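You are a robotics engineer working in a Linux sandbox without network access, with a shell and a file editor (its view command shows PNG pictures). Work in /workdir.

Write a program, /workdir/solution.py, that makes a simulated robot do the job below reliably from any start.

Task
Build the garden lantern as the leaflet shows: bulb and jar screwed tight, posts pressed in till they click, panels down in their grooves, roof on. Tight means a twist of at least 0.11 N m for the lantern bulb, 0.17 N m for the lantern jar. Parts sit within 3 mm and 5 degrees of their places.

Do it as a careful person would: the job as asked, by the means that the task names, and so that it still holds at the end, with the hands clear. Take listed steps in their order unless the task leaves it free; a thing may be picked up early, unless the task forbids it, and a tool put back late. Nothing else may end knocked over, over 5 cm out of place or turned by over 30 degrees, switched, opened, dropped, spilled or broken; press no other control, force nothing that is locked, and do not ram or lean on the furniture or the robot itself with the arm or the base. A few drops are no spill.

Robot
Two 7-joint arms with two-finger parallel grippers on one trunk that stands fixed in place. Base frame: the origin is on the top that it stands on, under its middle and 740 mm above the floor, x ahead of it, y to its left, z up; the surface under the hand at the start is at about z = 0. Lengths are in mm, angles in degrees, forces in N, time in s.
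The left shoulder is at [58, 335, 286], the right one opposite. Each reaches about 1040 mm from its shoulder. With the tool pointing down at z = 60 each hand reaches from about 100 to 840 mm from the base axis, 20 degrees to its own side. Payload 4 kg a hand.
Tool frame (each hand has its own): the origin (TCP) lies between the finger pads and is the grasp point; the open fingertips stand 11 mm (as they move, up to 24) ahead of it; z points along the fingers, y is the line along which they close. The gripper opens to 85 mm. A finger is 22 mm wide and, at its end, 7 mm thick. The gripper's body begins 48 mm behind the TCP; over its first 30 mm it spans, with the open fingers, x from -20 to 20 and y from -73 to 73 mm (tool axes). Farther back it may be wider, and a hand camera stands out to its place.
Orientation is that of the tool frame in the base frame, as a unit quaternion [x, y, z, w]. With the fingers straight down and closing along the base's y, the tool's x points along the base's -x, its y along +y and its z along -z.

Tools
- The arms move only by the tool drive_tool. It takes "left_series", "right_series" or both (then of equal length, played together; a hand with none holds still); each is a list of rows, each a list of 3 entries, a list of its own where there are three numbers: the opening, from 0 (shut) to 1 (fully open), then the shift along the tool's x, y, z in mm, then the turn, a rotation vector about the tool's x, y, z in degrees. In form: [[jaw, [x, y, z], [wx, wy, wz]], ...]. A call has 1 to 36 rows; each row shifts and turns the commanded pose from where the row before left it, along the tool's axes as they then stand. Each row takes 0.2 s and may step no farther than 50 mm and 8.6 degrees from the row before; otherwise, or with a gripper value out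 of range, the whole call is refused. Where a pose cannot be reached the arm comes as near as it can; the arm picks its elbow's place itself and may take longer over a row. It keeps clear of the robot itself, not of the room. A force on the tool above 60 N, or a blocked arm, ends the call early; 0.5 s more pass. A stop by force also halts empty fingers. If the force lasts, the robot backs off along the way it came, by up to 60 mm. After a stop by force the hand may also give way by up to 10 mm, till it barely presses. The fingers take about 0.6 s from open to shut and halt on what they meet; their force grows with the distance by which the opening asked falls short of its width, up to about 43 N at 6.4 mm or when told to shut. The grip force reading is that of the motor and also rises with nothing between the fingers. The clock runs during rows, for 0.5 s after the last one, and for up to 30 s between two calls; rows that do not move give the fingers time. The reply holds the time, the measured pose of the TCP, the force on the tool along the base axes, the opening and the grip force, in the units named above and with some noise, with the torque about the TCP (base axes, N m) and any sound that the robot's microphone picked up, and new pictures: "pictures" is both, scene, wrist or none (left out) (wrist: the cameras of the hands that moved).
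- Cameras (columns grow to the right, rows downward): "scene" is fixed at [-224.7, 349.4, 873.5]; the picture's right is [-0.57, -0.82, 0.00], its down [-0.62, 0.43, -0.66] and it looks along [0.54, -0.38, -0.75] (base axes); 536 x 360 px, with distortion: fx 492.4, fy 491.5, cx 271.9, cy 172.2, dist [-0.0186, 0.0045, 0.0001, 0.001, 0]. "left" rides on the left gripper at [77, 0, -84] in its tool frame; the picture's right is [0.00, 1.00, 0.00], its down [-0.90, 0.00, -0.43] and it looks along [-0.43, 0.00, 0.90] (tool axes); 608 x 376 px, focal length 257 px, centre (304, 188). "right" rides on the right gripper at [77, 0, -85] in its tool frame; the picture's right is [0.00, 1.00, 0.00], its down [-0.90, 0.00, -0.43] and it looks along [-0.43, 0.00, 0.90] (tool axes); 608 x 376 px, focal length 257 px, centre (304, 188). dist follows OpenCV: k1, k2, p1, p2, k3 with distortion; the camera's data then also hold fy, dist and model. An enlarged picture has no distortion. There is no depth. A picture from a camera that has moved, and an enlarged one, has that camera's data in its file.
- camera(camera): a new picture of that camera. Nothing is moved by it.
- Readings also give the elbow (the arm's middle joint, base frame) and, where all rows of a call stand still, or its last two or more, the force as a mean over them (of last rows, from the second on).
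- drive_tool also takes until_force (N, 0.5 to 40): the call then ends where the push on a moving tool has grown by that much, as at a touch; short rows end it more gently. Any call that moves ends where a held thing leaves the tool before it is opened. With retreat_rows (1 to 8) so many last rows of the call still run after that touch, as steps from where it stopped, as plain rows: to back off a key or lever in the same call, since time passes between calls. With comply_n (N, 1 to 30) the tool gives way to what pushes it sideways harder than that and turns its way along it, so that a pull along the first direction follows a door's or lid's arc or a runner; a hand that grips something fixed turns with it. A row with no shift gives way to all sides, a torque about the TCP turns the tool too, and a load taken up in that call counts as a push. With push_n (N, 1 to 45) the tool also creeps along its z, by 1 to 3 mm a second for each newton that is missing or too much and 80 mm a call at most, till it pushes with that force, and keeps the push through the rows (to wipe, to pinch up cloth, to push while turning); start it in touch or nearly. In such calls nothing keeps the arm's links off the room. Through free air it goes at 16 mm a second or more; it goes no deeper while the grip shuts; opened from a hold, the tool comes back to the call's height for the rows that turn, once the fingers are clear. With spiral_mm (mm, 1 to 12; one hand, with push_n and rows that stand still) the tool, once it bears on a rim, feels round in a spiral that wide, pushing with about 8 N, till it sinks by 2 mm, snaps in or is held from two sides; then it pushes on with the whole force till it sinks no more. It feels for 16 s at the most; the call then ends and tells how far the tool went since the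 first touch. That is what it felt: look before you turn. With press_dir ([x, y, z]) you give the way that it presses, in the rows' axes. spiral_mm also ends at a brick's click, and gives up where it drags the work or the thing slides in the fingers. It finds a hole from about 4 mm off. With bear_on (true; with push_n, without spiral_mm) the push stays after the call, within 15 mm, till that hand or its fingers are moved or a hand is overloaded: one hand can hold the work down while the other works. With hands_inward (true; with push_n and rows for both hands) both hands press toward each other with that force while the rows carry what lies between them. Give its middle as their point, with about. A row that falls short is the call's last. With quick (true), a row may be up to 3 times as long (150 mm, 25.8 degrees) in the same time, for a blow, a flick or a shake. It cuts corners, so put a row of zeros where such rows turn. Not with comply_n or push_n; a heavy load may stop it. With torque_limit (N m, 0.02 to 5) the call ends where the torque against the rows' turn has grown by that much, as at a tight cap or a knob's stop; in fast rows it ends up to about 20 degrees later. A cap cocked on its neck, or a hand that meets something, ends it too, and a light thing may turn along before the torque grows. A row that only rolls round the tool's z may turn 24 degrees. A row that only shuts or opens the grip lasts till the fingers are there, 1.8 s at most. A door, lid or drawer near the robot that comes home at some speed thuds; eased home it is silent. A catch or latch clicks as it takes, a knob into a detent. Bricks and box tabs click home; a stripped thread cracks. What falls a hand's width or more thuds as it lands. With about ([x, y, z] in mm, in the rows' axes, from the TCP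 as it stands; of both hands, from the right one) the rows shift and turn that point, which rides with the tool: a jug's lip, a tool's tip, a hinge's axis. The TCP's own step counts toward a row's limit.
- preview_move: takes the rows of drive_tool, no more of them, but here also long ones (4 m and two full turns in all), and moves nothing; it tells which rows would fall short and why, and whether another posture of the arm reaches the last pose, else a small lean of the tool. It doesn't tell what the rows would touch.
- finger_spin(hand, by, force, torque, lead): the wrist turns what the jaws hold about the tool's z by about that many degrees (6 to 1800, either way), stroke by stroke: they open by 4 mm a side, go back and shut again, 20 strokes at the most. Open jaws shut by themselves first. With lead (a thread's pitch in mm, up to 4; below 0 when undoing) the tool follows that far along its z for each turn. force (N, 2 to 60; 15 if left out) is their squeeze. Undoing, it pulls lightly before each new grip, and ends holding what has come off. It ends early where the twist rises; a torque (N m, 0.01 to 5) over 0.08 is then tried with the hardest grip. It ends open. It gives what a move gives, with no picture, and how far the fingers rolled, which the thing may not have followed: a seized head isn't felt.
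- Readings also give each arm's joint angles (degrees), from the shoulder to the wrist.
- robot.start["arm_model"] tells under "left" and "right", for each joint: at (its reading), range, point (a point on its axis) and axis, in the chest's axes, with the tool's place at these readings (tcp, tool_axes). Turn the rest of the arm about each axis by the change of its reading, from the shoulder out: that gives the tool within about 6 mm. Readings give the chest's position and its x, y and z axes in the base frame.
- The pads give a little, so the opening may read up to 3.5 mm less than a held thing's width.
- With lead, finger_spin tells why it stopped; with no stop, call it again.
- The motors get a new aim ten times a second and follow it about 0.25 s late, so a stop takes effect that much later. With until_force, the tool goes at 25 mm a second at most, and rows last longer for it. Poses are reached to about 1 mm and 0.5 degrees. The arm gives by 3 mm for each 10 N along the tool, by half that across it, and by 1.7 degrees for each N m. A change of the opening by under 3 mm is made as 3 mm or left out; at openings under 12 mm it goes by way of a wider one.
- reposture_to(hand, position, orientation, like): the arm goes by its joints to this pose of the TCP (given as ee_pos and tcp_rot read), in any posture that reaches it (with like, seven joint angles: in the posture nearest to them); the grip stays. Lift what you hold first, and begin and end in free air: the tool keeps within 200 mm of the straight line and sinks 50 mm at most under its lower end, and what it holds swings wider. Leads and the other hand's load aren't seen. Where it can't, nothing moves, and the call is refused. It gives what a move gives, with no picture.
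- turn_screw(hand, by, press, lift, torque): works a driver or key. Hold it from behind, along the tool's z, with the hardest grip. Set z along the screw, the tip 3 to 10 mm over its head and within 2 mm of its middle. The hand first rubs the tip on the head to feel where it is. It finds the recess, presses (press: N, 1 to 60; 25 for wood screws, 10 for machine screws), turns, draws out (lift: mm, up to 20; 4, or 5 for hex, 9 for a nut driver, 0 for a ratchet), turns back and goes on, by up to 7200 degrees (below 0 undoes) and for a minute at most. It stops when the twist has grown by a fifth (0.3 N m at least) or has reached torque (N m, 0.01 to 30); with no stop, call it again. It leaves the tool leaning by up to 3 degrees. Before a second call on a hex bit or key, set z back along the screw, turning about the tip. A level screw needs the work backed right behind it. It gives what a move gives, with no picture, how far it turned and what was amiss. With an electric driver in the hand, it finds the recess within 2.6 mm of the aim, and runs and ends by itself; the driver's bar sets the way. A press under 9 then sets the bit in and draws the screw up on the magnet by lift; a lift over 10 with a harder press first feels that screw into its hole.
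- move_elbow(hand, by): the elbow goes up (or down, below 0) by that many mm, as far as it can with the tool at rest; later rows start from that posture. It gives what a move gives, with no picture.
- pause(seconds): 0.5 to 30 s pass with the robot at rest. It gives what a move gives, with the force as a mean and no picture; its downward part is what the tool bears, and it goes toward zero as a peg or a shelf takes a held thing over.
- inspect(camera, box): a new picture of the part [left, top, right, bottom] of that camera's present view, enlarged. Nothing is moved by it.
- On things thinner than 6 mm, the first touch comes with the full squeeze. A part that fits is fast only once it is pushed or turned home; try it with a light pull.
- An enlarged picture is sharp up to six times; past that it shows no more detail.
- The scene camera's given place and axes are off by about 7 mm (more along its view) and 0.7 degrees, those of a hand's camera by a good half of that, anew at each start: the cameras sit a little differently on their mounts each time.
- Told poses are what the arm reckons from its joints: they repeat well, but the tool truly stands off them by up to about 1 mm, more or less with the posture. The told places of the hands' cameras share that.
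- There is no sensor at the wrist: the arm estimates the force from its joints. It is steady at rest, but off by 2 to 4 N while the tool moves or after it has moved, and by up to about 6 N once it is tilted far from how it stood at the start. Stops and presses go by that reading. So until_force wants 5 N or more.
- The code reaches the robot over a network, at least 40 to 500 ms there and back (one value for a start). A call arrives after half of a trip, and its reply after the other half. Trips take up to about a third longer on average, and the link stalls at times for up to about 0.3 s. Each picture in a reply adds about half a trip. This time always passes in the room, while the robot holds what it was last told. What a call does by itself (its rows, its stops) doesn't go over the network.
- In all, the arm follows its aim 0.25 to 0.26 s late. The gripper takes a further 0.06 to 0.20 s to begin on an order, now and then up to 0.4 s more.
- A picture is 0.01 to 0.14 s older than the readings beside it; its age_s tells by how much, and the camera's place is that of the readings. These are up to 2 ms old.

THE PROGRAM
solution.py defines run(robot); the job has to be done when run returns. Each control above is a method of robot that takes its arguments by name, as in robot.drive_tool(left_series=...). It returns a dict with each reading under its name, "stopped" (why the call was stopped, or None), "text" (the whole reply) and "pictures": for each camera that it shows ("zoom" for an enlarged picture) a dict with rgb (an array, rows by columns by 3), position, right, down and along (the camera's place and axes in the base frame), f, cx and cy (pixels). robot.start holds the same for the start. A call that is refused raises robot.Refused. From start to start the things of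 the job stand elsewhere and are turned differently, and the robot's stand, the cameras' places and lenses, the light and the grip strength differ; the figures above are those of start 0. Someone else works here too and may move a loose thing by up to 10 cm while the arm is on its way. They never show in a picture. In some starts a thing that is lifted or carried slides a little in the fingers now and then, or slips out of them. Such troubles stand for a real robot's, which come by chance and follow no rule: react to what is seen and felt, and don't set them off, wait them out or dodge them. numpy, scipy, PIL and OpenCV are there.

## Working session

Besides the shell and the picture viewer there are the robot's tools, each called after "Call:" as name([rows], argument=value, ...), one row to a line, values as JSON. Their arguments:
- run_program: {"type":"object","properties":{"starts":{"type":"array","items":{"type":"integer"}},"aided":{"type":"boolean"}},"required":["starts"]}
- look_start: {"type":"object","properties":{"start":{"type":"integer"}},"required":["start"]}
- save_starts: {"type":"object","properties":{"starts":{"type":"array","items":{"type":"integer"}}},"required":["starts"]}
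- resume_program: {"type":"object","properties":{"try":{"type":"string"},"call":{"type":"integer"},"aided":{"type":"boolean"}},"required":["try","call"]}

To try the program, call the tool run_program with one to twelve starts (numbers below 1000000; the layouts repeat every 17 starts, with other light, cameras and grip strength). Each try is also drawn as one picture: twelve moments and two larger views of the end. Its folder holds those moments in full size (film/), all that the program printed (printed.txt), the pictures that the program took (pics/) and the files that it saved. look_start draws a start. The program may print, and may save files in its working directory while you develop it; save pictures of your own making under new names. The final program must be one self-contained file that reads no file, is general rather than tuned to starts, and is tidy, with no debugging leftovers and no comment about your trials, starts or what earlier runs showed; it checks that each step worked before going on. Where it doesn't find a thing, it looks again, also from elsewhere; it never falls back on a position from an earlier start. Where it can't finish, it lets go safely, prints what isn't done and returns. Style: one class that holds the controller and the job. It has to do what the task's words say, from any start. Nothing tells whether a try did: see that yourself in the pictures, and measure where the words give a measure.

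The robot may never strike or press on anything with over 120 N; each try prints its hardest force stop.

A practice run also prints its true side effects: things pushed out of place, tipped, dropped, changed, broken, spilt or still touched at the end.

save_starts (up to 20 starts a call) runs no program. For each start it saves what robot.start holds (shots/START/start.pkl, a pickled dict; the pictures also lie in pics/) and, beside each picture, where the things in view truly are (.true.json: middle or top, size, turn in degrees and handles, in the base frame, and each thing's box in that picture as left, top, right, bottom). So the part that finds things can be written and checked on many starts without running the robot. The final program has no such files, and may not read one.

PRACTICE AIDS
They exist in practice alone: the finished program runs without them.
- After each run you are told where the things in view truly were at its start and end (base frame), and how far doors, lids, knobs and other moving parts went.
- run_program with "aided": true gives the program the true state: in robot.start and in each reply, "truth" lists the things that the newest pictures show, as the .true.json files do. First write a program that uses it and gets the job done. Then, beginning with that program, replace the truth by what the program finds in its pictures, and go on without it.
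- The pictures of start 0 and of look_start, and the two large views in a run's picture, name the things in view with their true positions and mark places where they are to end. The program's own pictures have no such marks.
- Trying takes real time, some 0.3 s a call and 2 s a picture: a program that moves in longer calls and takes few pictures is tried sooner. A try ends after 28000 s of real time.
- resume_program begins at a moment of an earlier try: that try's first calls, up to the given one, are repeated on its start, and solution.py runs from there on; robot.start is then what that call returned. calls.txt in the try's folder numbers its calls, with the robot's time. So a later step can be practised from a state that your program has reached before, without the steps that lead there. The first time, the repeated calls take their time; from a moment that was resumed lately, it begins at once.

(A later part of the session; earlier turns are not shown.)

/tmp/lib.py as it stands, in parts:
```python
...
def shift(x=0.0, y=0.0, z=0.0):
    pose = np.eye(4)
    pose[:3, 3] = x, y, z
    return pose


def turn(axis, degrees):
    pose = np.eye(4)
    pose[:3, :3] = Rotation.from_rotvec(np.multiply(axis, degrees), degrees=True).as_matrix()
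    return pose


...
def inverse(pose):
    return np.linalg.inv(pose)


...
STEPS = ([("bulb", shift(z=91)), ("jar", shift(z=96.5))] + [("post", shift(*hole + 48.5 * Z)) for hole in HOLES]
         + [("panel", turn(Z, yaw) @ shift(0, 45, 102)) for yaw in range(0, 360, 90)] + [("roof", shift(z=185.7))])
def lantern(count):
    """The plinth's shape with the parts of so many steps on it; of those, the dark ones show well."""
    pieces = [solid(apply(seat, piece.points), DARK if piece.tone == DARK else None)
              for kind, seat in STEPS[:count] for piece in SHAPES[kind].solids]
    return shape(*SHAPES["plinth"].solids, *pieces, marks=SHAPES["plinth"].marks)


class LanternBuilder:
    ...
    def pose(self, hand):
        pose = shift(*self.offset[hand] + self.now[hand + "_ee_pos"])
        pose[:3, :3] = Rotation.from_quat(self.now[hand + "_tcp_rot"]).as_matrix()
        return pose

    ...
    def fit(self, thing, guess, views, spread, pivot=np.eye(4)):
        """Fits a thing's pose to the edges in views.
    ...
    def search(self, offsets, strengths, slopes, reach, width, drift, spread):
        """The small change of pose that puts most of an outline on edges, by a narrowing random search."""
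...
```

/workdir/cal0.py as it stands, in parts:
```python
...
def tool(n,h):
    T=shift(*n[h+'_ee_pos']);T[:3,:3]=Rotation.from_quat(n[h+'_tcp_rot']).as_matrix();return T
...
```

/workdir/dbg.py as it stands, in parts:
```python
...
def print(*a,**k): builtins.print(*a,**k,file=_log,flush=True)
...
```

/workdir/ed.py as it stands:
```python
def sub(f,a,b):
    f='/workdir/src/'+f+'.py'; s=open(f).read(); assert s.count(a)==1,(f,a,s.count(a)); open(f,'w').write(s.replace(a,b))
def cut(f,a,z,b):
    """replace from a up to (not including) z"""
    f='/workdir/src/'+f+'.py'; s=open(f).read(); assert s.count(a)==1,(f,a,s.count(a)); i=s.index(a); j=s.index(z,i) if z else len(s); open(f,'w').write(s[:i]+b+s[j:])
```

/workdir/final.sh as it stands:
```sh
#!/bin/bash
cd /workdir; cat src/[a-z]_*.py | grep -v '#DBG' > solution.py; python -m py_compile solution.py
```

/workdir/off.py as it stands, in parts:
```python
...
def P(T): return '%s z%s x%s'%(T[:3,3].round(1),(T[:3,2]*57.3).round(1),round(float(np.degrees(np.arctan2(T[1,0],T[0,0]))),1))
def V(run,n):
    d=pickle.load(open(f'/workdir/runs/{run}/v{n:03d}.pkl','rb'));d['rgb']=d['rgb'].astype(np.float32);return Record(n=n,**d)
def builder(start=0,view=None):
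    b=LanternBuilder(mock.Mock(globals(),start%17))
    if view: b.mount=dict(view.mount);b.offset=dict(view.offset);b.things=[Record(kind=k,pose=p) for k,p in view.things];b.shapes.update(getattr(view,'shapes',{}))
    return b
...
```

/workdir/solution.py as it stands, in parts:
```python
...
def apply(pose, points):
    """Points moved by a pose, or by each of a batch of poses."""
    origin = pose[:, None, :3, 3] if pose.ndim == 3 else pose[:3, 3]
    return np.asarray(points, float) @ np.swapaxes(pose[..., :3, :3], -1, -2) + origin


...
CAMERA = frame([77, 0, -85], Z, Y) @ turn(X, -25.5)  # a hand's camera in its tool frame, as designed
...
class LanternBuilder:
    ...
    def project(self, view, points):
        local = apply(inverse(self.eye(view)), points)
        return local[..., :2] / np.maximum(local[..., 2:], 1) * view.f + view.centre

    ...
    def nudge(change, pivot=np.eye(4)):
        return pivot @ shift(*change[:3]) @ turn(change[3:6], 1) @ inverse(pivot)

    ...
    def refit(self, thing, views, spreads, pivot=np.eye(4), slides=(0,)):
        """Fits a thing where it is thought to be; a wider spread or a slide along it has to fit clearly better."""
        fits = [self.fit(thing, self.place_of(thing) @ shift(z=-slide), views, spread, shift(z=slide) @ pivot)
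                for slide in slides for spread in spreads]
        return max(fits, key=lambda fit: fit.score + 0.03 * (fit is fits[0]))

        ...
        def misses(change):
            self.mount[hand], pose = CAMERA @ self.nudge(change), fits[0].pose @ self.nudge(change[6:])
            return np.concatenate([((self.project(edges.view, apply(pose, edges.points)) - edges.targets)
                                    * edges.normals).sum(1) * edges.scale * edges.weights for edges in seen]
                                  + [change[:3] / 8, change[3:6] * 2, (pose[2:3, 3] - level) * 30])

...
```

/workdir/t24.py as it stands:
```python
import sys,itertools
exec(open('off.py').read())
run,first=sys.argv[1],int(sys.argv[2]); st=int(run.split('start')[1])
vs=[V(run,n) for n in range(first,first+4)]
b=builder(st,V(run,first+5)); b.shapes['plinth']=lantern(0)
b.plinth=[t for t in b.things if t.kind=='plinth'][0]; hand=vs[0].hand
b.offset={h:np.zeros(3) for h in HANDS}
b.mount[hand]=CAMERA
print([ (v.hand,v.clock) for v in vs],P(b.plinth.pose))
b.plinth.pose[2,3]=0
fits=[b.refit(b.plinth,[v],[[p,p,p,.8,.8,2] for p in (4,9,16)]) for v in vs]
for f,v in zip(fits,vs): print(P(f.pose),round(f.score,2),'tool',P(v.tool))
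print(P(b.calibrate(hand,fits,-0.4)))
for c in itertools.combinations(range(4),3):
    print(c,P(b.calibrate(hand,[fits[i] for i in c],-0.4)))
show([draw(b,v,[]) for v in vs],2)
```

```bash
cd /workdir && grep -l "askew" runs/*/log.txt runs/*/printed.txt | tr '\n' ' '; echo; cat > t27.py <<'EOF'
import sys,re,os,builtins
exec(open('off.py').read())
for d in sorted(glob.glob('runs/04[4-6]_start*')):
    run=d[5:]; st=int(run.split('start')[1]); L=open(d+'/log.txt').read().split('\n'); done=0
    for i,l in enumerate(L):
        if l.startswith('DONE'): done+=1
        if l.startswith('seat panel'):
            n=int(L[i-1].split(' v ')[1]); vs=[V(run,n),V(run,n+1)]
            m=re.search(r'squint \[(.*?)\]',L[i-1]); 
            prev=[x for x in L[:i-1] if x.startswith('locate')][-1]
            num=lambda s:np.array(s.split(),float)
            b=builder(st,vs[0]); b.plinth=[t for t in b.things if t.kind=='plinth'][0]
            p=num(re.search(r'plinth \[(.*?)\]',L[i-1]).group(1)); yaw=float(re.search(r' x(\S+)',L[i-1]).group(1))
            b.plinth.pose=shift(*p)@turn(Z,yaw)
            if m: vs[0].tool[:3,3]+=num(m.group(1))-num(re.search(r'squint \[(.*?)\]',prev).group(1))
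            b.shapes['plinth']=lantern(done); kind,seat=STEPS[done]
            if kind!='panel': continue
            t=Record(kind=kind,pose=b.plinth.pose@seat)
            fs=[b.fit(t,t.pose,vs,[p]*5+[2*p]) for p in (.5,1.5,4)]
            sh=[b.fit(t,t.pose@shift(y=y),vs,[.5]*5+[1]).score for y in (-9.5,9.5)]
            print(run,n,[round(f.score,2) for f in fs],np.round(sh,2),[P(inverse(t.pose)@f.pose) for f in fs[1:]],flush=True)
EOF
python t27.py | sed 's/ 57\.[0-9]*\]/]/g'
```

```text
runs/035_start28/log.txt runs/035_start59/log.txt runs/044_start108/log.txt runs/046_start117/log.txt runs/046_start123/log.txt runs/043_start108/printed.txt 
044_start102 111 [0.95, 0.95, 0.95] [0.4 0.6] ['[ 0.  -0.1  1.1] z[-0.1 -0. ] x0.4', '[ 0.  -0.1  1.1] z[-0.1  0. ] x0.4']
044_start102 122 [0.95, 0.99, 0.99] [0.63 0.49] ['[ 0.  -0.6 -2.5] z[ 0.2 -0.6] x-0.0', '[ 0.  -0.6 -2.8] z[ 0.4 -0.6] x-0.0']
044_start102 133 [0.91, 0.9, 0.9] [0.48 0.54] ['[-0.  0.  1.] z[ 0.3  0.3] x0.0', '[-0.  0.  1.] z[ 0.3  0.3] x0.0']
044_start105 98 [0.98, 0.99, 0.99] [0.55 0.58] ['[ 0.  -0.2 -0.8] z[-0.2 -0.2] x0.3', '[ 0.  -0.2 -0.9] z[-0.3 -0.2] x0.3']
044_start105 109 [0.84, 0.84, 0.97] [0.49 0.42] ['[-0.   0.2  0.8] z[ 0.1  0. ] x-0.0', '[-0.   0.1 -1.7] z[ 0.   0.1] x-0.2']
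044_start105 120 [0.99, 0.99, 0.36] [0.49 0.6 ] ['[ 0.  -0.1  0. ] z[ 0.  -0.1] x-0.3', '[-1.8 -3.3  2.8] z[ 1.2  0.1] x0.1']
044_start105 131 [0.98, 0.98, 0.49] [0.39 0.54] ['[-0.  -0.   0.9] z[-0.2 -0.1] x0.1', '[-0.  -1.2  2.4] z[-0.8 -1.9] x-1.1']
044_start106 96 [0.84, 0.84, 0.98] [0.52 0.54] ['[0.  0.9 0.7] z[-0.3 -0.8] x-0.2', '[-1.4  4.9 -2.3] z[-0.3 -1.5] x-0.3']
044_start106 107 [0.9, 0.88, 0.93] [0.49 0.52] ['[ 0.  -0.6  0.3] z[-0.   0.3] x-0.1', '[-0.  -0.1 -2.5] z[ 0.2 -0.4] x-0.0']
044_start106 118 [0.91, 0.93, 0.93] [0.38 0.61] ['[ 1.  -0.2  0.7] z[ 0.7  0.3] x-0.3', '[ 1.3 -0.2  0.7] z[ 1.   0.3] x-0.3']
044_start106 182 [0.97, 0.98, 0.81] [0.43 0.52] ['[-0.  -0.6  0.8] z[-0.2  0.1] x0.1', '[ 0.  -2.   0.8] z[-0.2  1.6] x0.1']
044_start108 257 [0.86, 0.86, 0.85] [0.46 0.49] ['[ 0.   0.8 -0.7] z[-0.2  0.9] x1.4', '[ 1.8  7.  -3. ] z[-0.1 -2. ] x1.4']
044_start108 268 [0.88, 0.88, 0.88] [0.41 0.55] ['[0.  0.9 0.8] z[-0.1 -0.2] x-0.3', '[0.  0.9 0.8] z[-0.1 -0.2] x-0.3']
044_start108 279 [0.88, 0.88, 0.88] [0.47 0.59] ['[-0.   0.2  0.2] z[-0.2 -0.1] x-0.1', '[0.  0.2 0.2] z[-0.2 -0.1] x-0.1']
044_start108 290 [0.98, 0.99, 0.82] [0.36 0.58] ['[ 0.  -0.9  0.9] z[ 0.1  0.5] x0.4', '[-0.  -2.3  0.9] z[ 0.1  1.8] x0.4']
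045_start102 111 [0.91, 0.91, 0.92] [0.52 0.43] ['[ 0.  -0.3  1.2] z[-0.2 -0.2] x-0.2', '[-0.  -1.4  1.2] z[-0.   1.1] x-0.1']
045_start102 122 [0.94, 0.95, 0.96] [0.52 0.45] ['[-0. -0.  1.] z[ 0.1 -0. ] x-0.4', '[ 0.1 -0.1  1.9] z[-0.5  0. ] x-0.4']
045_start102 133 [0.87, 0.84, 0.7] [0.46 0.46] ['[ 0.  -1.3  1.2] z[ 0.3  2.2] x-0.1', '[ 2.3  7.  -0.7] z[ 0.1 -6.6 56.9] x0.0']
045_start102 144 [0.94, 0.94, 0.95] [0.41 0.56] ['[0.  0.1 0.9] z[ 0.1  0.1] x-0.4', '[0.5 0.1 1. ] z[ 0.1  0.1] x-0.4']
045_start108 137 [0.91, 0.93, 0.9] [0.47 0.45] ['[-0.3 -0.7  0.8] z[-0.5  0.8] x-0.1', '[-4.7  4.4  1. ] z[-0.4 -4.7] x-0.2']
045_start108 161 [0.93, 0.93, 0.9] [0.51 0.48] ['[-0.  -0.4  0. ] z[ 0.1 -0.1] x0.3', '[-0.  -1.7  0.6] z[ 0.5  1.8] x0.2']
045_start108 172 [0.96, 0.97, 0.96] [0.48 0.57] ['[-0.   0.2  1.2] z[ 1.1 -0.2] x-0.2', '[0.  0.2 1.4] z[ 1.4 -0.2] x-0.2']
045_start112 98 [0.92, 0.92, 0.93] [0.56 0.46] ['[-0.   1.  -0.2] z[ 0.9 -0.3] x0.0', '[-0.   1.  -0.2] z[ 0.8 -0.3] x0.1']
045_start112 109 [0.86, 0.86, 0.86] [0.36 0.4 ] ['[-0.   0.1  0.7] z[-0.5  0.1] x0.1', '[-0.   0.1  0.7] z[-0.5  0.1] x0.1']
045_start112 120 [0.89, 0.9, 0.91] [0.32 0.59] ['[-0.   0.1  1.3] z[ 0.1  0.1] x0.1', '[-1.9 -0.2  3.8] z[-0.3  0.5] x0.0']
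045_start112 131 [0.95, 0.78, 0.76] [0.39 0.57] ['[-0.  -2.8  1.2] z[ 0.   2.1] x0.8', '[-0.  -3.   1.2] z[-0.4  2.3] x0.8']
045_start114 98 [0.96, 0.96, 0.96] [0.58 0.5 ] ['[-0.   0.   0.9] z[-0.2 -0.1] x0.0', '[-0.   0.   0.9] z[-0.2 -0.1] x0.0']
045_start114 109 [0.97, 0.97, 0.97] [0.37 0.5 ] ['[0.  0.  0.3] z[-0.2  0.2] x-0.0', '[0.  0.  0.3] z[-0.2  0.2] x-0.0']
045_start114 120 [0.85, 0.85, 0.85] [0.43 0.58] ['[-0.   0.4  1. ] z[ 0.1  0.2] x0.1', '[0.  0.4 1. ] z[ 0.1  0.2] x0.1']
045_start114 131 [0.98, 0.98, 0.35] [0.53 0.51] ['[-0.  -0.4  1.3] z[ 0.  -0.3] x-0.2', '[ 0.  -5.6  1. ] z[ 0.1  1.6] x-0.2']
045_start59 98 [0.95, 0.98, 0.98] [0.28 0.49] ['[ 0.  -0.3  0.6] z[ 0.2  0.8] x0.2', '[ 0.  -0.3  0.6] z[ 0.2  0.8] x0.2']
045_start59 109 [0.94, 0.97, 0.97] [0.46 0.56] ['[ 1.5 -0.1  0.3] z[-0.7 -0.5] x0.1', '[ 1.9 -0.1  0.2] z[-0.9 -0.5] x0.1']
045_start59 120 [0.91, 0.92, 0.92] [0.4  0.44] ['[-0.  -0.1  1.1] z[-0.3 -0.3] x0.4', '[ 0.  -0.1  1.1] z[-0.3 -0.3] x0.5']
045_start59 131 [0.96, 0.96, 0.96] [0.39 0.67] ['[-0.   0.3  0.6] z[ 0.   0.3] x0.1', '[0.  0.3 0.7] z[ 0.   0.3] x0.1']
046_start108 111 [0.88, 0.88, 0.76] [0.41 0.55] ['[-0.7 -0.4  1. ] z[-0.6  1.1] x0.1', '[1.3 7.  1.2] z[-0.6 -6.6 56.9] x-0.2']
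046_start108 122 [0.96, 0.97, 0.97] [0.42 0.53] ['[-0.   0.8  0.9] z[ 0.6 -0. ] x-0.2', '[-0.   0.8  0.9] z[ 0.6 -0. ] x-0.2']
046_start108 133 [0.9, 0.91, 0.91] [0.5  0.56] ['[-0.  -0.5  0.8] z[ 0.5 -0.1] x-0.1', '[-0.  -0.5  0.8] z[ 0.6 -0.1] x-0.1']
046_start108 144 [0.93, 0.94, 0.93] [0.35 0.59] ['[0.  0.  1.5] z[-0.5 -0. ] x-0.2', '[ 0.  -0.   1.5] z[-0.5  0. ] x-0.2']
046_start113 98 [0.84, 0.84, 0.83] [0.43 0.53] ['[-0.  -0.7  0.9] z[-0.1  0.7] x-0.0', '[0.  4.  1.1] z[-0.2 -4.4] x-0.1']
046_start113 109 [0.83, 0.83, 0.82] [0.39 0.49] ['[ 0.  -0.4  0.8] z[ 0.1 -0. ] x-0.1', '[-0.  -0.1 -2.2] z[ 0.4 -0.4] x-0.1']
046_start113 120 [0.84, 0.84, 0.84] [0.42 0.51] ['[-0.  -0.1  1.6] z[-0.1  0. ] x0.1', '[-0.  -0.1  1.6] z[-0.1  0. ] x0.1']
046_start113 131 [0.88, 0.88, 0.88] [0.31 0.43] ['[0.  0.2 1.4] z[-0.2  0.2] x0.0', '[0.  0.1 1.4] z[-0.2  0.3] x0.0']
046_start115 98 [0.97, 0.98, 0.98] [0.59 0.53] ['[ 0.  -0.7  1. ] z[-1.   0.9] x-0.2', '[ 0.  -0.8  1. ] z[-1.   0.9] x-0.2']
046_start115 109 [0.95, 0.97, 0.98] [0.51 0.57] ['[-0.  -0.3 -2. ] z[ 1.1 -0.2] x-0.5', '[-0.  -0.3 -2.1] z[ 1.5 -0.2] x-0.5']
046_start115 120 [0.84, 0.84, 0.83] [0.43 0.55] ['[-0.   0.3  1.3] z[ 1.2  0.1] x-0.5', '[-0.   0.3  1.3] z[ 1.4  0.1] x-0.5']
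046_start115 131 [0.98, 0.78, 0.79] [0.51 0.62] ['[ 0.  -1.5  0.6] z[-0.9  1.7] x-0.1', '[ 0.  -1.5  0.6] z[-1.   1.8] x-0.1']
046_start116 98 [0.98, 0.98, 0.9] [0.51 0.55] ['[ 0.  -0.5  0. ] z[ 0.1 -0.4] x0.1', '[-2.  -0.2 -2.1] z[ 4.   0.6] x1.0']
046_start116 109 [0.84, 0.84, 0.96] [0.27 0.33] ['[-0.  -0.6  0.8] z[-0.3 -0.4] x0.0', '[ 0.  -0.5 -1.9] z[-0.4 -0.5] x-0.1']
046_start116 120 [0.86, 0.88, 0.87] [0.47 0.51] ['[0.4 0.3 1.2] z[ 1.1  0.3] x-0.0', '[-2.9  0.3  2.8] z[ 4.3  0.3] x0.1']
046_start116 131 [0.94, 0.97, 0.97] [0.35 0.46] ['[-0.  -0.7  2. ] z[ 0.2 -0.2] x0.4', '[ 0.  -0.7  2. ] z[ 0.2 -0.2] x0.4']
046_start117 123 [0.79, 0.79, 0.86] [0.51 0.46] ['[-0.  -1.   1.5] z[ 1.4  2.6] x-1.4', '[-0.1  1.1  1.4] z[ 1.6  0.2] x-1.6']
046_start117 134 [0.96, 0.96, 0.26] [0.42 0.4 ] ['[ 0.  -0.6 -0. ] z[-0.2  0. ] x2.0', '[2.3 3.3 3.8] z[-1.4 -1. ] x1.0']
046_start117 145 [0.89, 0.95, 0.49] [0.37 0.46] ['[-0.4  0.3 -1.9] z[-2.3  0.2] x0.2', '[ 3.4 -1.1 -3.8] z[-1.9 -1.6] x-0.4']
046_start117 156 [0.9, 0.79, 0.79] [0.33 0.52] ['[-2.6 -1.5  1.7] z[ 2.6  1.9] x2.8', '[-3.3 -1.5  1.7] z[ 3.1  1.9] x2.9']
046_start117 167 [0.91, 0.76, 0.75] [0.37 0.38] ['[-3.2 -1.2  1.4] z[ 2.6  2. ] x2.7', '[-4.2 -1.3  1.4] z[ 3.   2.1] x2.8']
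046_start118 98 [0.89, 0.89, 0.89] [0.49 0.51] ['[0.  0.2 0.9] z[-0.  -0.1] x-0.2', '[0.  0.2 0.9] z[-0.  -0.1] x-0.2']
046_start118 109 [0.94, 0.97, 0.97] [0.58 0.55] ['[-0.   0.2  2. ] z[ 0.3 -0.1] x-0.1', '[0.1 0.2 2.2] z[ 0.6 -0.1] x-0.1']
046_start118 120 [0.84, 0.89, 0.89] [0.47 0.47] ['[-0.  -1.5  0.9] z[-0.1  1.9] x0.2', '[-0.  -1.5  0.9] z[-0.2  1.9] x0.2']
046_start118 131 [0.99, 0.99, 0.99] [0.4  0.68] ['[ 0.  -0.1  0. ] z[ 0.1  0.2] x-0.0', '[ 0.  -0.1  0. ] z[ 0.4  0.2] x-0.0']
046_start119 98 [0.83, 0.83, 0.84] [0.49 0.57] ['[-0.  -0.7  0.8] z[-0.4  0.8] x-0.3', '[ 0.  -0.7  0.9] z[-0.5  0.8] x-0.4']
046_start119 109 [0.99, 0.99, 0.4] [0.45 0.59] ['[-0.   0.4  0. ] z[-0.1  0.2] x-0.0', '[-0.   2.2  0.1] z[-0.3  1.2] x4.3']
046_start119 120 [0.8, 0.8, 0.71] [0.4  0.45] ['[ 0.  -0.4  1.1] z[ 0.4  0.1] x-0.1', '[-3.5  6.4 -0.8] z[ 0.6 -7.1 56.9] x-0.3']
046_start119 131 [0.99, 0.99, 0.23] [0.54 0.66] ['[-0.  -0.6  0. ] z[ 0.  -0.1] x0.1', '[-0.  -2.   0.1] z[ 0.  -1.9] x0.5']
046_start120 98 [0.93, 0.96, 0.93] [0.57 0.4 ] ['[-0.   1.7  1.1] z[ 0.1 -1.7] x-0.3', '[-0.   0.   1.1] z[ 0.   0.1] x-0.2']
046_start120 109 [0.99, 0.99, 0.32] [0.61 0.41] ['[-0.   0.1  0. ] z[-0.   0. ] x-0.2', '[-0.9  1.4 -0.8] z[-0.1  1.6] x2.8']
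046_start120 120 [0.85, 0.85, 0.85] [0.37 0.51] ['[0.  0.5 1.1] z[ 0.   0.1] x0.2', '[-0.   0.5  1.1] z[ 0.   0.1] x0.2']
046_start120 131 [0.99, 0.99, 0.32] [0.66 0.51] ['[-0.  -0.2  0. ] z[ 0.1 -0. ] x0.0', '[ 0.1 -5.5 -0.2] z[-0.3  2.6] x1.0']
046_start121 98 [0.96, 0.97, 0.97] [0.51 0.56] ['[-0.  -0.   0.6] z[-0.2  0.1] x-0.0', '[-0.  -0.   0.7] z[-0.4  0.1] x-0.0']
046_start121 109 [0.96, 0.96, 0.96] [0.61 0.51] ['[-0.  -0.5  0.6] z[-0.1  0. ] x0.0', '[-0.  -0.5  0.6] z[-0.2  0. ] x0.0']
046_start121 120 [0.95, 0.95, 0.95] [0.51 0.64] ['[-0.  -0.5  1. ] z[ 0.5 -0. ] x-0.0', '[-0.  -0.5  1. ] z[ 0.5 -0. ] x-0.0']
046_start121 131 [0.98, 0.98, 0.59] [0.51 0.56] ['[0.  0.5 1.2] z[-0.1 -0. ] x0.0', '[ 0.  -5.   0.7] z[-0.7  2.1] x-0.9']
046_start122 98 [0.85, 0.94, 0.91] [0.54 0.61] ['[ 2.3 -0.1  2.2] z[ 0.4 -0. ] x-0.3', '[ 2.7 -0.1  2.5] z[ 0.1 -0. ] x-0.5']
046_start122 109 [0.87, 0.87, 0.87] [0.36 0.45] ['[0.  0.4 1. ] z[ 0.   0.2] x0.1', '[0.  0.4 1. ] z[ 0.   0.2] x0.1']
046_start122 120 [0.98, 0.98, 0.35] [0.49 0.66] ['[-0.   0.4 -0. ] z[ 0.  -0.2] x-0.1', '[-0.  -1.4  0.1] z[ 0.1 -1.4] x3.5']
046_start122 131 [0.98, 0.98, 0.8] [0.32 0.49] ['[-0.  -0.2  1.1] z[-0.1  0.2] x0.3', '[-0.  -1.8  1.2] z[-0.1  1.9] x0.3']
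046_start123 96 [0.82, 0.82, 0.83] [0.44 0.53] ['[-0.   0.3  1. ] z[ 0.2 -0.3] x-0.1', '[1.7 5.7 1.3] z[-0. -6.] x0.3']
046_start123 113 [0.97, 0.97, 0.95] [0.42 0.36] ['[ 0.  -0.2  0.4] z[ 0.3 -0.2] x-0.1', '[ 0.  -0.1  0.5] z[ 0.5 -0.2] x-0.2']
046_start123 137 [0.82, 0.79, 0.89] [0.44 0.41] ['[-0.  -0.9  0.7] z[-0.   0.6] x-0.5', '[ 0.  -0.  -2.8] z[-0.1 -0.3] x-0.2']
046_start123 155 [0.83, 0.83, 0.9] [0.4  0.41] ['[ 0.  -0.8  0.7] z[-0.2  0.2] x-0.1', '[ 0.  -0.1 -2.9] z[-0.3 -0.4] x-0.0']
046_start123 166 [0.79, 0.79, 0.89] [0.44 0.46] ['[ 0.  -0.1  0.8] z[-0.2  0.4] x-0.3', '[ 0.   0.3 -2.8] z[-0.3 -0.1] x-0.1']
046_start123 177 [0.9, 0.91, 0.91] [0.39 0.57] ['[ 0.  -0.2  1.1] z[ 0.  -0.2] x-0.0', '[-2.2 -0.1  3.7] z[-0.  -0.4] x-0.1']
046_start123 201 [0.89, 0.9, 0.6] [0.41 0.55] ['[-0.   0.3  1.2] z[-0.1  0.2] x0.1', '[ 0.  -1.9  1.5] z[-0.2 -2. ] x-0.9']
046_start124 98 [0.95, 0.95, 0.95] [0.4  0.47] ['[-0.   0.2  1.2] z[ 0.1  0.2] x-0.1', '[-0.   0.2  1.2] z[ 0.1  0.2] x-0.1']
046_start124 109 [0.89, 0.9, 0.9] [0.46 0.48] ['[0.  0.4 0.6] z[-0.6 -0.6] x0.0', '[0.8 0.4 0.8] z[-1.3 -0.6] x0.1']
046_start124 120 [0.82, 0.79, 0.75] [0.43 0.46] ['[-0.  -0.5  1.4] z[ 0.4  0.7] x0.1', '[ 3.5  6.5 -0.8] z[-0.5 -6.7 56.9] x0.6']
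046_start124 131 [0.9, 0.91, 0.91] [0.41 0.58] ['[0.  0.2 1.2] z[ 0.3  0.2] x-0.3', '[-0.   0.1  1.2] z[ 0.4  0.2] x-0.3']
```

```bash
cd /workdir && cat ed.py && cp -r src src_046 && grep -n "def misses" -A 16 src/d_vision.py && grep -n "fit = self" src/h_job.py
```

```text
def sub(f,a,b):
    f='/workdir/src/'+f+'.py'; s=open(f).read(); assert s.count(a)==1,(f,a,s.count(a)); open(f,'w').write(s.replace(a,b))
def cut(f,a,z,b):
    """replace from a up to (not including) z"""
    f='/workdir/src/'+f+'.py'; s=open(f).read(); assert s.count(a)==1,(f,a,s.count(a)); i=s.index(a); j=s.index(z,i) if z else len(s); open(f,'w').write(s[:i]+b+s[j:])
200:        def misses(change):
201-            self.mount[hand], pose = CAMERA @ self.nudge(change), fits[0].pose @ self.nudge(change[6:])
202-            return np.concatenate([((self.project(edges.view, apply(pose, edges.points)) - edges.targets)
203-                                    * edges.normals).sum(1) * edges.scale * edges.weights for edges in seen]
204-                                  + [change[:3] / 8, change[3:6] * 2, (pose[2:3, 3] - level) * 30])
205-
206-        change = least_squares(misses, np.zeros(12)).x
207-        change = least_squares(misses, change, loss="soft_l1", f_scale=0.2).x
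208-        print('calib', hand, change[:6].round(2), np.abs(misses(change)).mean().round(3))  #DBG
209-        if np.abs(misses(change)).mean() > 0.6:
210-            self.mount[hand] = CAMERA
211-            raise RuntimeError("the views of the plinth disagree")
212-        return fits[0].pose @ self.nudge(change[6:])
75:        fit = self.refit(thing, views, [[play] * 5 + [2 * play] for play in (0.5, 1.5, 4)])
```

```bash
cd /workdir && python - <<'EOF'
from ed import *
cut('d_vision','        def misses(change):\n',None,'''        def misses(change):
            mount, place, *sags = change.reshape(-1, 6)  # in each view, the arm stands a little off its told pose
            self.mount[hand], pose = CAMERA @ self.nudge(mount), fits[0].pose @ self.nudge(place)
            errors = [mount * np.repeat([1 / 8, 2], 3), *sags * np.repeat([1.5, 8], 3), (pose[2:3, 3] - level) * 30]
            for edges, sag in zip(seen, sags):
                pixels = self.project(edges.view, apply(pose @ self.nudge(sag), edges.points))
                errors.append(((pixels - edges.targets) * edges.normals).sum(1) * edges.scale * edges.weights)
            return np.concatenate(errors)

        change = least_squares(misses, np.zeros(12 + 6 * len(seen))).x
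        print('calib', hand, change[:6].round(2), np.abs(misses(change)).mean().round(3), np.abs(change[12:]).max().round(2))  #DBG
        if np.abs(misses(change)).mean() > 0.4 or np.abs(change[12:]).max() > 1.8:
            self.mount[hand] = CAMERA
            raise RuntimeError("the views of the plinth disagree")
        return fits[0].pose @ self.nudge(change[6:])
''')
sub('h_job','''        fit = self.refit(thing, views, [[play] * 5 + [2 * play] for play in (0.5, 1.5, 4)])
''','''        spreads = [[play] * 5 + [2 * play] for play in (0.5, 1.5, 4)]
        fit = self.refit(thing, views, spreads[:1])
        if fit.score < 0.75:
            fit = self.refit(thing, views, spreads)
''')
EOF
python t24.py 046_start117 11 | sed -n 6,8p; python t24.py 046_start108 15 | sed -n 6,8p
./final.sh; awk 'length>120' solution.py; wc -l solution.py; grep -n "print(" solution.py; python -m pyflakes solution.py 2>&1 | head; cat src/e_find.py src/g_grasp.py src/z_run.py | grep -v '#DBG'
```

```text
cal scores right [0.93, 0.92, 0.92, 0.92]
calib right [ 0.88 -4.69 -3.   -0.46 -0.29 -0.21] 0.104 0.75
[299.4   3.9  -0.4] z[-0.1  0.2 57.3] x14.5
cal scores left [0.94, 0.92, 0.94, 0.94]
calib left [-2.61 -3.61  0.31 -0.14  0.07 -0.07] 0.104 0.76
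[292.8  51.6  -0.4] z[-0.2 -0.1 57.3] x43.7
1481 solution.py
1450:                print(f"At {self.now['clock']:.0f} s: {trouble}.")
1477:        print(f"Not done: {undone}." if undone else "The lantern is built.")
python3.13: No module named pyflakes

    # ---------------------------------------------------------------- finding things on the table

    def cover(self, view, kinds):
        """The pixels of a view that known things of these kinds take up; of a board, only its rim."""
        mask = np.zeros(view.rgb.shape[:2], np.uint8)
        for thing in self.things:
            for piece in self.shapes[thing.kind].solids if thing.kind in kinds else ():
                corners = np.clip(self.project(view, apply(self.place_of(thing), piece.points)), -2e4, 2e4)
                hull = cv2.convexHull(corners.astype(np.int32))
                cv2.polylines(mask, [hull], True, 1, 11 if thing.kind == "board" else 7)
                if thing.kind != "board":
                    cv2.fillConvexPoly(mask, hull, 1)
        depths = apply(inverse(self.eye(view)), view.robot[:, :3])[:, 2]
        for ball, depth in zip(view.robot[depths > 60], depths[depths > 60]):
            cv2.circle(mask, self.project(view, ball[:3]).astype(int).tolist(), int(ball[3] * view.f / depth), 1, -1)
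        return mask > 0

    def cue(self, view, name, wood):
        """How much each pixel looks like the named stuff, from 0 to 1, or NaN where something else is in the way."""
        def ramp(values, low, high):
            return np.clip((values - low) / (high - low), 0, 1)

        rgb = cv2.GaussianBlur(view.rgb, (0, 0), 0.6)
        tint = (rgb[..., 0] - rgb[..., 2]) / (rgb[..., 0] + rgb[..., 2] + 10) - wood
        light = rgb.mean(2) / np.median(rgb.mean(2)[np.abs(tint) <= max(0.02, np.percentile(np.abs(tint), 2))])
        neutral = ramp(tint, -0.035, -0.07)
        screens = ()
        if name == "foreign":
            cue = np.maximum(neutral, ramp(tint, 0.12, 0.16))
            screens = ("leaflet",)
        elif name == "board":
            cue = ramp(cv2.GaussianBlur(tint, (0, 0), 1.5), 0.018, 0.04)
            cue[ndimage.binary_dilation((neutral > 0.2) | (light < 0.7), iterations=3)] = np.nan
        elif name == "glass":
            grey = view.rgb.mean(2)
            detail = np.abs(grey - cv2.medianBlur(grey.astype(np.uint8), 9) - 0.5) / (grey + 30)
            cue = cv2.dilate(ramp(cv2.GaussianBlur(detail, (0, 0), 0.8), 0.008, 0.03), np.ones((3, 3)))
            screens = set(SHAPES) - {"wall", "unseen", "jar"}
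        else:
            cue = neutral * {"dark": ramp(light, 0.95, 0.8), "pale": ramp(light, 0.6, 0.85),
                             "white": ramp(light, 1.1, 1.35)}[name]
            screens = {"dark": ("panel",), "pale": ("post",), "white": ("panel", "post")}[name]
            screens += ("plinth", "leaflet", "mast", "foot", "roof")
        cue[self.cover(view, screens)] = np.nan
        return cue.astype(np.float32)

    @staticmethod
    def template(kind, rest, yaw):
        """A resting thing's section in cells of 2 mm: weights for where its cue shows and for the band round it."""
        points = []
        for piece in SHAPES[kind].solids[:1] if kind == "bulb" else SHAPES[kind].solids:
            corners = apply(turn(Z, yaw) @ rest.pose, piece.points) - Z * rest.cut
            over, under = corners[corners[:, 2] > 0, None], corners[None, corners[:, 2] <= 0]
            points.append((over + (under - over) * over[..., 2:] / (over - under)[..., 2:]).reshape(-1, 3)[:, :2] / 2)
        half = int(np.abs(np.vstack(points)).max() + rest.band / 2 + 3)
        inside = np.zeros((2 * half + 1,) * 2, np.uint8)
        for section in filter(len, points):
            cv2.fillConvexPoly(inside, cv2.convexHull(((section[:, ::-1] + half) * 16).astype(np.int32)), 1, shift=4)
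        away = ndimage.distance_transform_edt(1 - inside) * 2
        band = (away > 2) & (away <= rest.band + 2)
        if rest.cue == "glass":
            inside = inside & ~ndimage.binary_erosion(inside, iterations=2)
        return (inside / inside.sum()).astype(np.float32), (band / band.sum()).astype(np.float32)

    def candidates(self, kind, rest, views, count):
        """Where on the table the views agree best on a thing's section: (score, pose), best first."""
        cells = grid(np.arange(0, 720, 2), np.arange(-620, 620, 2), [rest.cut]).reshape(360, 620, 3)
        layers = []
        for view in views:
            same = np.concatenate([each.rgb[::6, ::6] for each in self.survey + views if each.hand == view.hand])
            wood = np.median((same[..., 0] - same[..., 2]) / (same[..., 0] + same[..., 2] + 10))
            layers.append(self.sample(self.cue(view, rest.cue, wood), self.project(view, cells)))
        witnesses = np.isfinite(layers).sum(0)
        mean = np.nansum(layers, 0) / np.maximum(witnesses, 1)
        agreed = mean if rest.cue in ("glass", "board") else (np.fmin.reduce(layers) + mean ** 3) / 2
        present = np.where(witnesses > 0, agreed, 0.3 if kind in ("board", "leaflet") else 0.1).astype(np.float32)
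        best, yaws = np.full(present.shape, -1.0), np.zeros(present.shape)
        radius = np.abs(apply(rest.pose, SHAPES[kind].points)[:, :2]).max()
        for yaw in np.arange(0, rest.turns, np.clip(400 / radius, 3, 15)):
            if kind == "leaflet" and 30 < yaw < 330:
                continue  # it faces the robot
            inside, band = self.template(kind, rest, yaw)
            score = cv2.filter2D(present, -1, inside - band, borderType=cv2.BORDER_REPLICATE)
            yaws[score > best] = yaw
            best = np.maximum(best, score)
        peaks = np.argwhere((best == ndimage.maximum_filter(best, 17)) & (best > 0.12))
        peaks = sorted(map(tuple, peaks), key=lambda cell: -best[cell])[:count]
        return [(best[cell], shift(*cells[cell][:2]) @ turn(Z, yaws[cell]) @ rest.pose) for cell in peaks]

    def ridges(self, view, pose, end):
        """How much a view ripples along one end of a jar, as it does at the thread."""
        rings = np.array([circle(43, end * z) for z in np.arange(31, 43, 0.3)])
        lines = self.sample(view.rgb.mean(2), self.project(view, apply(pose, rings)), outside=0)
        return np.median(np.abs(np.diff(lines, axis=0)).mean(0)) + 0.1

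    def fit_any_way(self, thing, views, *spreads):
        """Like refit; a lying thing is also tried turned round, and propped up at an end or a side."""
        def merit(fit):
            ratios = [self.ridges(view, fit.pose, -1) / self.ridges(view, fit.pose, 1) for view in views]
            return fit.score + 0.04 * (thing.kind == "jar") * np.clip(np.log(ratios), -1.5, 1.5).mean()

        guess = thing.pose
        guesses = [guess]
        if thing.kind != "panel" and abs(guess[2, 2]) < 0.7:
            guesses.append(guess @ turn(X, 180) @ shift(z=-20 * (thing.kind == "bulb")))
        if thing.kind in ("panel", "post") and abs(guess[2, 2]) < 0.7:
            level = unit(np.cross(guess[2, :3], Z))
            guesses += [shift(z=15) @ guess @ turn(axis, 25) for axis in (0 * Z, level, -level, Z, -Z)]
        return max((self.fit(thing, each, views, spread) for each in guesses for spread in spreads), key=merit)

    def find(self, kind, views, count=1):
        """Looks for things of a kind that are not known yet, and adds up to count of them to the known things."""
        finds = []
        for rest in RESTS[kind]:
            for score, pose in self.candidates(kind, rest, views, 3 + count + len(self.all_of(kind))):
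                if kind == "plinth" and self.plinth:  # its sides look alike, so they keep their former roles
                    pose = min((pose @ turn(Z, yaw) for yaw in range(0, 360, 90)),
                               key=lambda each: gap(each, self.plinth.pose)[1])
                thing = Record(kind=kind, pose=pose)
                fit = self.fit_any_way(thing, views, rest.spread)
                thing.pose, thing.belief = fit.pose, score * fit.score * self.trust(kind, fit.pose)
                if score * fit.score > 0.1:
                    finds.append(thing)
        added = []
        for thing in sorted(finds, key=lambda each: -each.belief):
            is_new = all(gap(thing.pose, other.pose)[0] > (150 if kind == "board" else 25)
                         for other in self.all_of(kind))
            if is_new and len(added) < count:
                added.append(thing)
                self.things.append(thing)
        return added

    def trust(self, kind, pose):
        """How much a find still counts after close looks have shown no such thing there."""
        misses = sum(miss.kind == kind and gap(miss.pose, pose)[0] < 15 and abs(miss.pose[:3, 2] @ pose[:3, 2]) > 0.7
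                     for miss in self.misses)
        return 3 / (3 + misses ** 2)

    def all_of(self, kind):
        return [thing for thing in self.things if thing.kind == kind]

    def forget(self, *things):
        self.things = [each for each in self.things if not any(each is thing for thing in things)]

    # ---------------------------------------------------------------- taking a part

    @staticmethod
    def is_upright(thing):
        return thing.pose[2, 2] > 0.85

    def spread_of(self, thing):
        return np.array(RESTS[thing.kind][0 if self.is_upright(thing) != (thing.kind == "jar") else -1].spread, float)

    def top_grips(self, thing):
        """Costs, widths and tool poses, in the part's frame, that hold it from its top."""
        grip = GRIPS[thing.kind]
        return [(8 * abs(rake), grip.width, shift(z=SHAPES[thing.kind].high[2] - grip.depth / 2) @ turn(Z, roll) @ DOWN
                 @ turn(Y, rake) @ shift(z=grip.depth / 2 - self.fingertip(grip.width)))
                for rake in either_way(grip.rake) for roll in range(0, 360, grip.roll)]

    def side_grips(self, thing):
        """Costs, widths and tool poses, in the part's frame, that take it as it lies."""
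        grip = GRIPS[thing.kind]
        plumb = unit(-thing.pose[2, :3] * [1, 1, 0])
        down = plumb if grip.lean else max((X, -X, Y, -Y), key=lambda axis: axis @ plumb)
        holds, rakes = [(down, *side) for side in grip.sides], either_way(grip.lean)
        if thing.kind == "panel" and abs(plumb[0]) > 0.71:  # on its edge, so by its faces
            holds, rakes = [(down, along, grip.width, -10) for along in (-35, -20)], either_way(24)
        elif thing.kind == "panel":  # by its edges, down to the lower one, with the hand as plumb as can be
            holds = [(way, along, np.abs(way) @ [grip.width, width, 0], past + abs(way[0]) * width / 2)
                     for along, width, past in grip.sides for way in unit(np.linspace(plumb, down, 4))]
        return [(2 * abs(lean) + 1.5 * abs(rake) + 25 * number, width, turn(Z, lean) @ frame(Z * along, down, Z * way)
                 @ turn(Y, rake) @ shift(z=past - self.fingertip(width)))
                for number, (down, along, width, past) in enumerate(holds)
                for lean, rake, way in grid(either_way(grip.lean), rakes, (1, -1))]

    def takings(self, thing, grasp, width, least_room=4):
        """Costs and tool poses, in the part's frame, that take it by its top from a hand that holds it by grasp."""
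        theirs, mine = self.hand_balls(width + 8), self.hand_balls(GRIPS[thing.kind].width + 16)
        costs, _, poses = zip(*self.top_grips(thing))
        rooms = apart(apply(np.array(poses), mine[:, :3]), mine[:, 3], apply(grasp, theirs[:, :3]), theirs[:, 3])
        return [(cost + 25 * max(0, 10 - room), pose) for cost, pose, room in zip(costs, poses, rooms)
                if room > least_room]

    def grasp_options(self, thing, moved=np.eye(4)):
        """Ways to take a part, after it is moved so: (cost, [pose before it, grasp, lifted], opening, width)."""
        options, upright = [], self.is_upright(thing)
        for cost, width, grasp in self.top_grips(thing) if upright else self.side_grips(thing):
            pose = moved @ thing.pose @ grasp
            poses = [pose @ shift(z=-22 - (GRIPS[thing.kind].depth if upright else 15 + min(width / 2, 26))),
                     pose, shift(z=140) @ pose]
            way = between(poses[0], pose, 12, 5) + between(pose, poses[2], 24, 5)
            shut, found = self.hand_clearance([pose], self.hand_balls(width), [thing])[0], []
            for spare in (16, 7) if shut > -1.5 and (upright or self.takings(thing, grasp, width)) else ():
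                opening = min(width + spare, FULL_OPEN)
                room = min(shut, *self.hand_clearance(way, self.hand_balls(opening), [thing]))
                if room > -1.5:
                    found.append((cost + 25 * max(0, 3 - room) + 2 * (16 - spare), poses, opening, width))
            options += cheapest_first(found)[:1]
        return options

    def hands_for(self, thing):
        """Both hands, first the one that takes a part more easily."""
        options = self.grasp_options(thing)
        costs = {hand: min((cost for cost, poses, *_ in options if self.within_reach(hand, poses)), default=1e4)
                 for hand in HANDS}
        return sorted(HANDS, key=lambda hand: costs[hand] - SIDE[hand] * thing.pose[1, 3] / 2)

    def measure(self, thing, views, *spreads):
        """Measures a loose part where it was last seen; returns how far its axis and its middle were off."""
        fit = self.fit_any_way(thing, views, *spreads)
        alone = [self.fit(thing, fit.pose, [view], [2, 2, 2, 1, 1, 1]).score for view in views]  # views differ a little
        if max(fit.score, np.mean(alone) - 0.05) < LEAST_SCORE[thing.kind]:
            self.misses.append(Record(kind=thing.kind, pose=thing.pose))
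            raise RuntimeError(f"the {thing.kind} is not where it was")
        change, thing.pose = fit.pose - thing.pose, fit.pose
        return np.linalg.norm(change[:2, 2:], axis=0)

    def shove(self, hand, thing):
        """Slides a lying part with shut fingers to where there is room to take it."""
        points, options = apply(thing.pose, SHAPES[thing.kind].points), []
        tip = thing.pose[:3, 3] - Z * 0.7 * GRIPS[thing.kind].sides[0][2]
        for bearing, far in grid(range(0, 360, 90), (30, 70, 110)):
            way = apply(turn(Z, bearing), unit(thing.pose[:3, 2] * [1, 1, 0]))
            room = self.distance(points + np.linspace(0, way * far, 12)[:, None], [thing], table=False)
            rubbing = max(0, (np.minimum(room[0], 0) - room).max())
            if rubbing > 4:
                continue
            behind = ((points - tip) @ way).min() - 13
            for cost, *_ in cheapest_first(self.grasp_options(thing, shift(*way * far)))[:1]:
                for side in (1, -1):
                    poses = [frame(tip + way * (behind + along) + Z * (self.fingertip(0) + up),
                                   -Z, np.cross(way, Z * side))
                             for along, up in ((-12, 70), (-12, 0), (far, 0), (far - 12, 0), (far - 12, 70))]
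                    track = [pose for a, b in zip(poses, poses[1:]) for pose in between(a, b, 10, 5)]
                    if self.hand_clearance(track, self.hand_balls(0), [thing]).min() > -1:
                        options.append((cost + far + 50 * rubbing, poses))
        poses = self.travel_to_best(hand, options)[1]
        self.grip(hand, 0)
        self.line(hand, *poses[1:], step=4, until_force=10)

    def drag_options(self, thing):
        """Ways to draw a lying panel, in two legs, to where a hand has room: (cost, [over it, on it, corner, end])."""
        points = apply(thing.pose, grid(range(-40, 41, 20), [0], range(-56, 57, 16)))
        points = np.vstack([points, points * [1, 1, 0] + 3 * Z])  # as it lies, and once it has slid down
        corners = np.cumsum(self.random.normal(size=(2, 600, 3)) * [70, 70, 0], 0)
        ways = np.concatenate([np.linspace(0, corners[0], 12), np.linspace(*corners, 12)])
        inside = np.array([self.distance(points + at[:, None], [thing], table=False) < 1 for at in ways]).sum(2)
        rubbing = np.maximum(0, np.diff(inside, axis=0)).sum(0)
        grasp = frame(thing.pose[:3, 3] * [1, 1, 0] + 40 * Z, -Z, thing.pose[:3, 2])
        room = self.hand_clearance([shift(*end) @ grasp for end in corners[1]], self.hand_balls(FULL_OPEN), [thing])
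        costs = (60 * rubbing + 15 * np.maximum(0, 18 - room) + np.linalg.norm(np.diff(ways, axis=0), axis=2).sum(0) / 4
                 + np.linalg.norm((grasp[:3, 3] + corners[1] - 330 * X) * [1, 0.4, 0], axis=1) / 2)
        all_but_leaflet = [each for each in self.things if each.kind != "leaflet"]
        free = self.distance(points + corners[:, :, None], all_but_leaflet, table=False)
        costs[free.min((0, 2)) < 0] = np.inf  # the leaflet must stay in its place
        normal, options = thing.pose[:3, 1] * np.sign(thing.pose[2, 1]), []
        for way in np.argsort(costs)[:min(12, np.isfinite(costs).sum())]:
            for across, along, tilt, roll in grid((0, -22, 22), (0, -30, 30), (0, 1), (0, 180)):
                up, spot = normal if tilt else Z, apply(thing.pose, [across, 0, along])
                pose = frame(spot + 10 * Z + up * self.fingertip(0), -up, grasp[:3, 0]) @ turn(Z, roll)
                poses = [shift(*move) @ pose for move in (50 * up, 0 * Z, *corners[:, way])]
                track = poses + [shift(*move) @ pose for move in ways[::3, way]]
                if self.hand_clearance(track, self.hand_balls(0), [thing]).min() > 3:
                    options.append((costs[way] + np.hypot(across, along) + 30 * tilt + 2 * spot[2], poses))
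        return options

    def drag(self, hand, thing):
        """Draws a lying panel along under shut fingertips."""
        poses = self.travel_to_best(hand, self.drag_options(thing))[1]
        self.grip(hand, 0)
        self.line(hand, shift(z=-20) @ poses[1], step=2, until_force=6)
        touch = self.aim[hand] @ inverse(poses[1])
        self.line(hand, touch @ poses[2], touch @ poses[3], step=4.5, until_force=20, push_n=8,
                  press_dir=(-self.aim[hand][2, :3]).tolist())

    def pick(self, hand, thing):
        """Takes a loose part and lifts it."""
        self.watch(OTHER[hand])
        self.locate_plinth(OTHER[hand])
        spread = self.spread_of(thing)
        views = [self.view_from(hand, thing, range(0, 360, 45), [slant], margin=25) for slant in (40, 5)]
        self.measure(thing, views, spread * 1.5)
        options = self.grasp_options(thing)
        if not options and not self.is_upright(thing):
            (self.drag if thing.kind == "panel" else self.shove)(hand, thing)
            raise RuntimeError(f"the {thing.kind} had to be slid clear")
        _, poses, opening, width = self.travel_to_best(hand, options)
        planned = thing.pose
        turned, moved = self.measure(thing, [self.picture_of(hand, thing)], spread / 6, spread / 2)
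        if moved > 8 or turned > 0.5:
            raise RuntimeError(f"the {thing.kind} does not lie as it did")
        across = poses[1][:3, 1]  # this last view centres the fingers
        correction = shift(*across * (across @ (thing.pose - planned)[:3, 3]))
        thing.pose, poses = correction @ planned, correction @ poses
        self.grip(hand, opening)
        self.settle(hand, poses[0] @ shift(z=10))
        if width > 60:  # a sheet's edges: the fingertips press on what it lies on
            self.line(hand, poses[1] @ shift(z=10), step=2, until_force=6)
            self.push_down(hand, 10)
        else:
            self.line(hand, poses[1], step=4, until_force=10)
        short = (inverse(self.pose(hand)) @ poses[1])[2, 3]
        thing.width = 0 if short > 6 else self.grip(hand, 0)
        if abs(thing.width - width) > min(3, width / 2):
            self.grip(hand, opening)
            self.line(hand, poses[0], step=10)
            raise RuntimeError(f"the {thing.kind} was not gripped")
        thing.in_hand, thing.offers = inverse(self.pose(hand)) @ thing.pose, 0
        self.held[hand] = thing
        self.line(hand, poses[2], step=10)

    def measure_held(self, hand, sideways):
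        """Measures with both cameras how a part sits in a hand: in the pads' plane, give or take sideways mm."""
        thing = self.held[hand]
        thing.in_hand = frame(thing.in_hand[:3, 3] * [1, 0, 1], thing.in_hand[:3, 2] * [1, 0, 1], thing.in_hand[:3, 0])
        pads = inverse(thing.in_hand) @ frame(Z * 10, thing.in_hand[:3, 2], np.cross(Y, thing.in_hand[:3, 2]))
        depth = GRIPS[thing.kind].depth
        views = [self.picture_of(each, thing, margin=0.8 * depth) for each in HANDS]
        spreads = [[play, sideways, play, 0.15, play, 0.5] for play in (2, 5, 12)]
        fit = self.refit(thing, views, spreads, pads, range(0, depth, 10))
        if fit.score < LEAST_SCORE[thing.kind]:
            raise RuntimeError(f"the {thing.kind} is not seen clearly in the {hand} hand")
        thing.in_hand = inverse(self.pose(hand)) @ fit.pose

    def hand_over(self, giver):
        """Passes a part that was picked up lying to the other hand, which takes it from its top."""
        thing, taker = self.held[giver], OTHER[giver]
        thing.offers += 1
        if thing.offers > 3:
            self.put_down(giver)
            raise RuntimeError(f"the {thing.kind} was laid down to be taken anew")
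        grip, away = GRIPS[thing.kind], thing.in_hand[2, :3] * [1, 1, 0]
        balls, options = np.vstack([self.hand_balls(self.width(giver)), self.load_balls(giver)]), []
        for x, z, slope, swing in grid((330, 420), (230, 280, 330, 380), (25, 35, 10), (20, 30)):
            top = (turn(Z, SIDE[giver] * swing) @ turn(X, SIDE[giver] * (90 - slope)))[:3, 2]
            pose = frame([x, SIDE[giver] * 60, z], top, -Z) @ inverse(thing.in_hand @ frame(0 * Z, Z, away))
            if self.hand_clearance([pose], balls)[0] > 50:
                variety = self.random.uniform(0, 150) * (thing.offers > 1)
                options.append((x + z / 3 + 100 * (slope < 20) + variety, [pose]))
        self.travel_to_best(giver, options)
        self.grip(taker, FULL_OPEN)
        options = [(cost, [self.place_of(thing) @ grasp @ shift(z=z) for z in (-grip.depth - 45, 0)], grasp)
                   for cost, grasp in self.takings(thing, inverse(thing.in_hand), thing.width, least_room=0)]
        grasp = self.travel_to_best(taker, options, make_room=False)[2]
        self.measure_held(giver, sideways=1.5)
        goal = self.place_of(thing) @ grasp
        self.grip(taker, grip.width + 16)
        self.settle(taker, goal @ shift(z=-grip.depth - 10))
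        self.line(taker, goal, step=4, until_force=10)
        if gap(self.pose(taker), goal)[0] > 6 or abs(self.grip(taker, 0) - grip.width) > min(3, grip.width / 2):
            self.grip(taker, grip.width + 16)
            self.line(taker, goal @ shift(z=-grip.depth - 45), step=15)
            raise RuntimeError(f"the {taker} hand did not get the {thing.kind}")
        thing.in_hand, thing.width = inverse(self.pose(taker)) @ self.place_of(thing), self.width(taker)
        self.held[giver], self.held[taker] = None, thing
        self.grip(giver, self.width(giver) + 16)
        self.line(giver, self.aim[giver] @ shift(z=-70), step=15)


def run(robot):
    LanternBuilder(robot).build()
```

```bash
cd /workdir && ./final.sh && grep -c "DBG\|pickle\|open(" solution.py; awk 'length>120' solution.py | wc -l; grep -n "sags" solution.py | head -3; cp solution.py final_047.py; rm -rf src_047; cp -r src src_047
```

```text
0
0
740:            mount, place, *sags = change.reshape(-1, 6)  # in each view, the arm stands a little off its told pose
742:            errors = [mount * np.repeat([1 / 8, 2], 3), *sags * np.repeat([1.5, 8], 3), (pose[2:3, 3] - level) * 30]
743:            for edges, sag in zip(seen, sags):
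```

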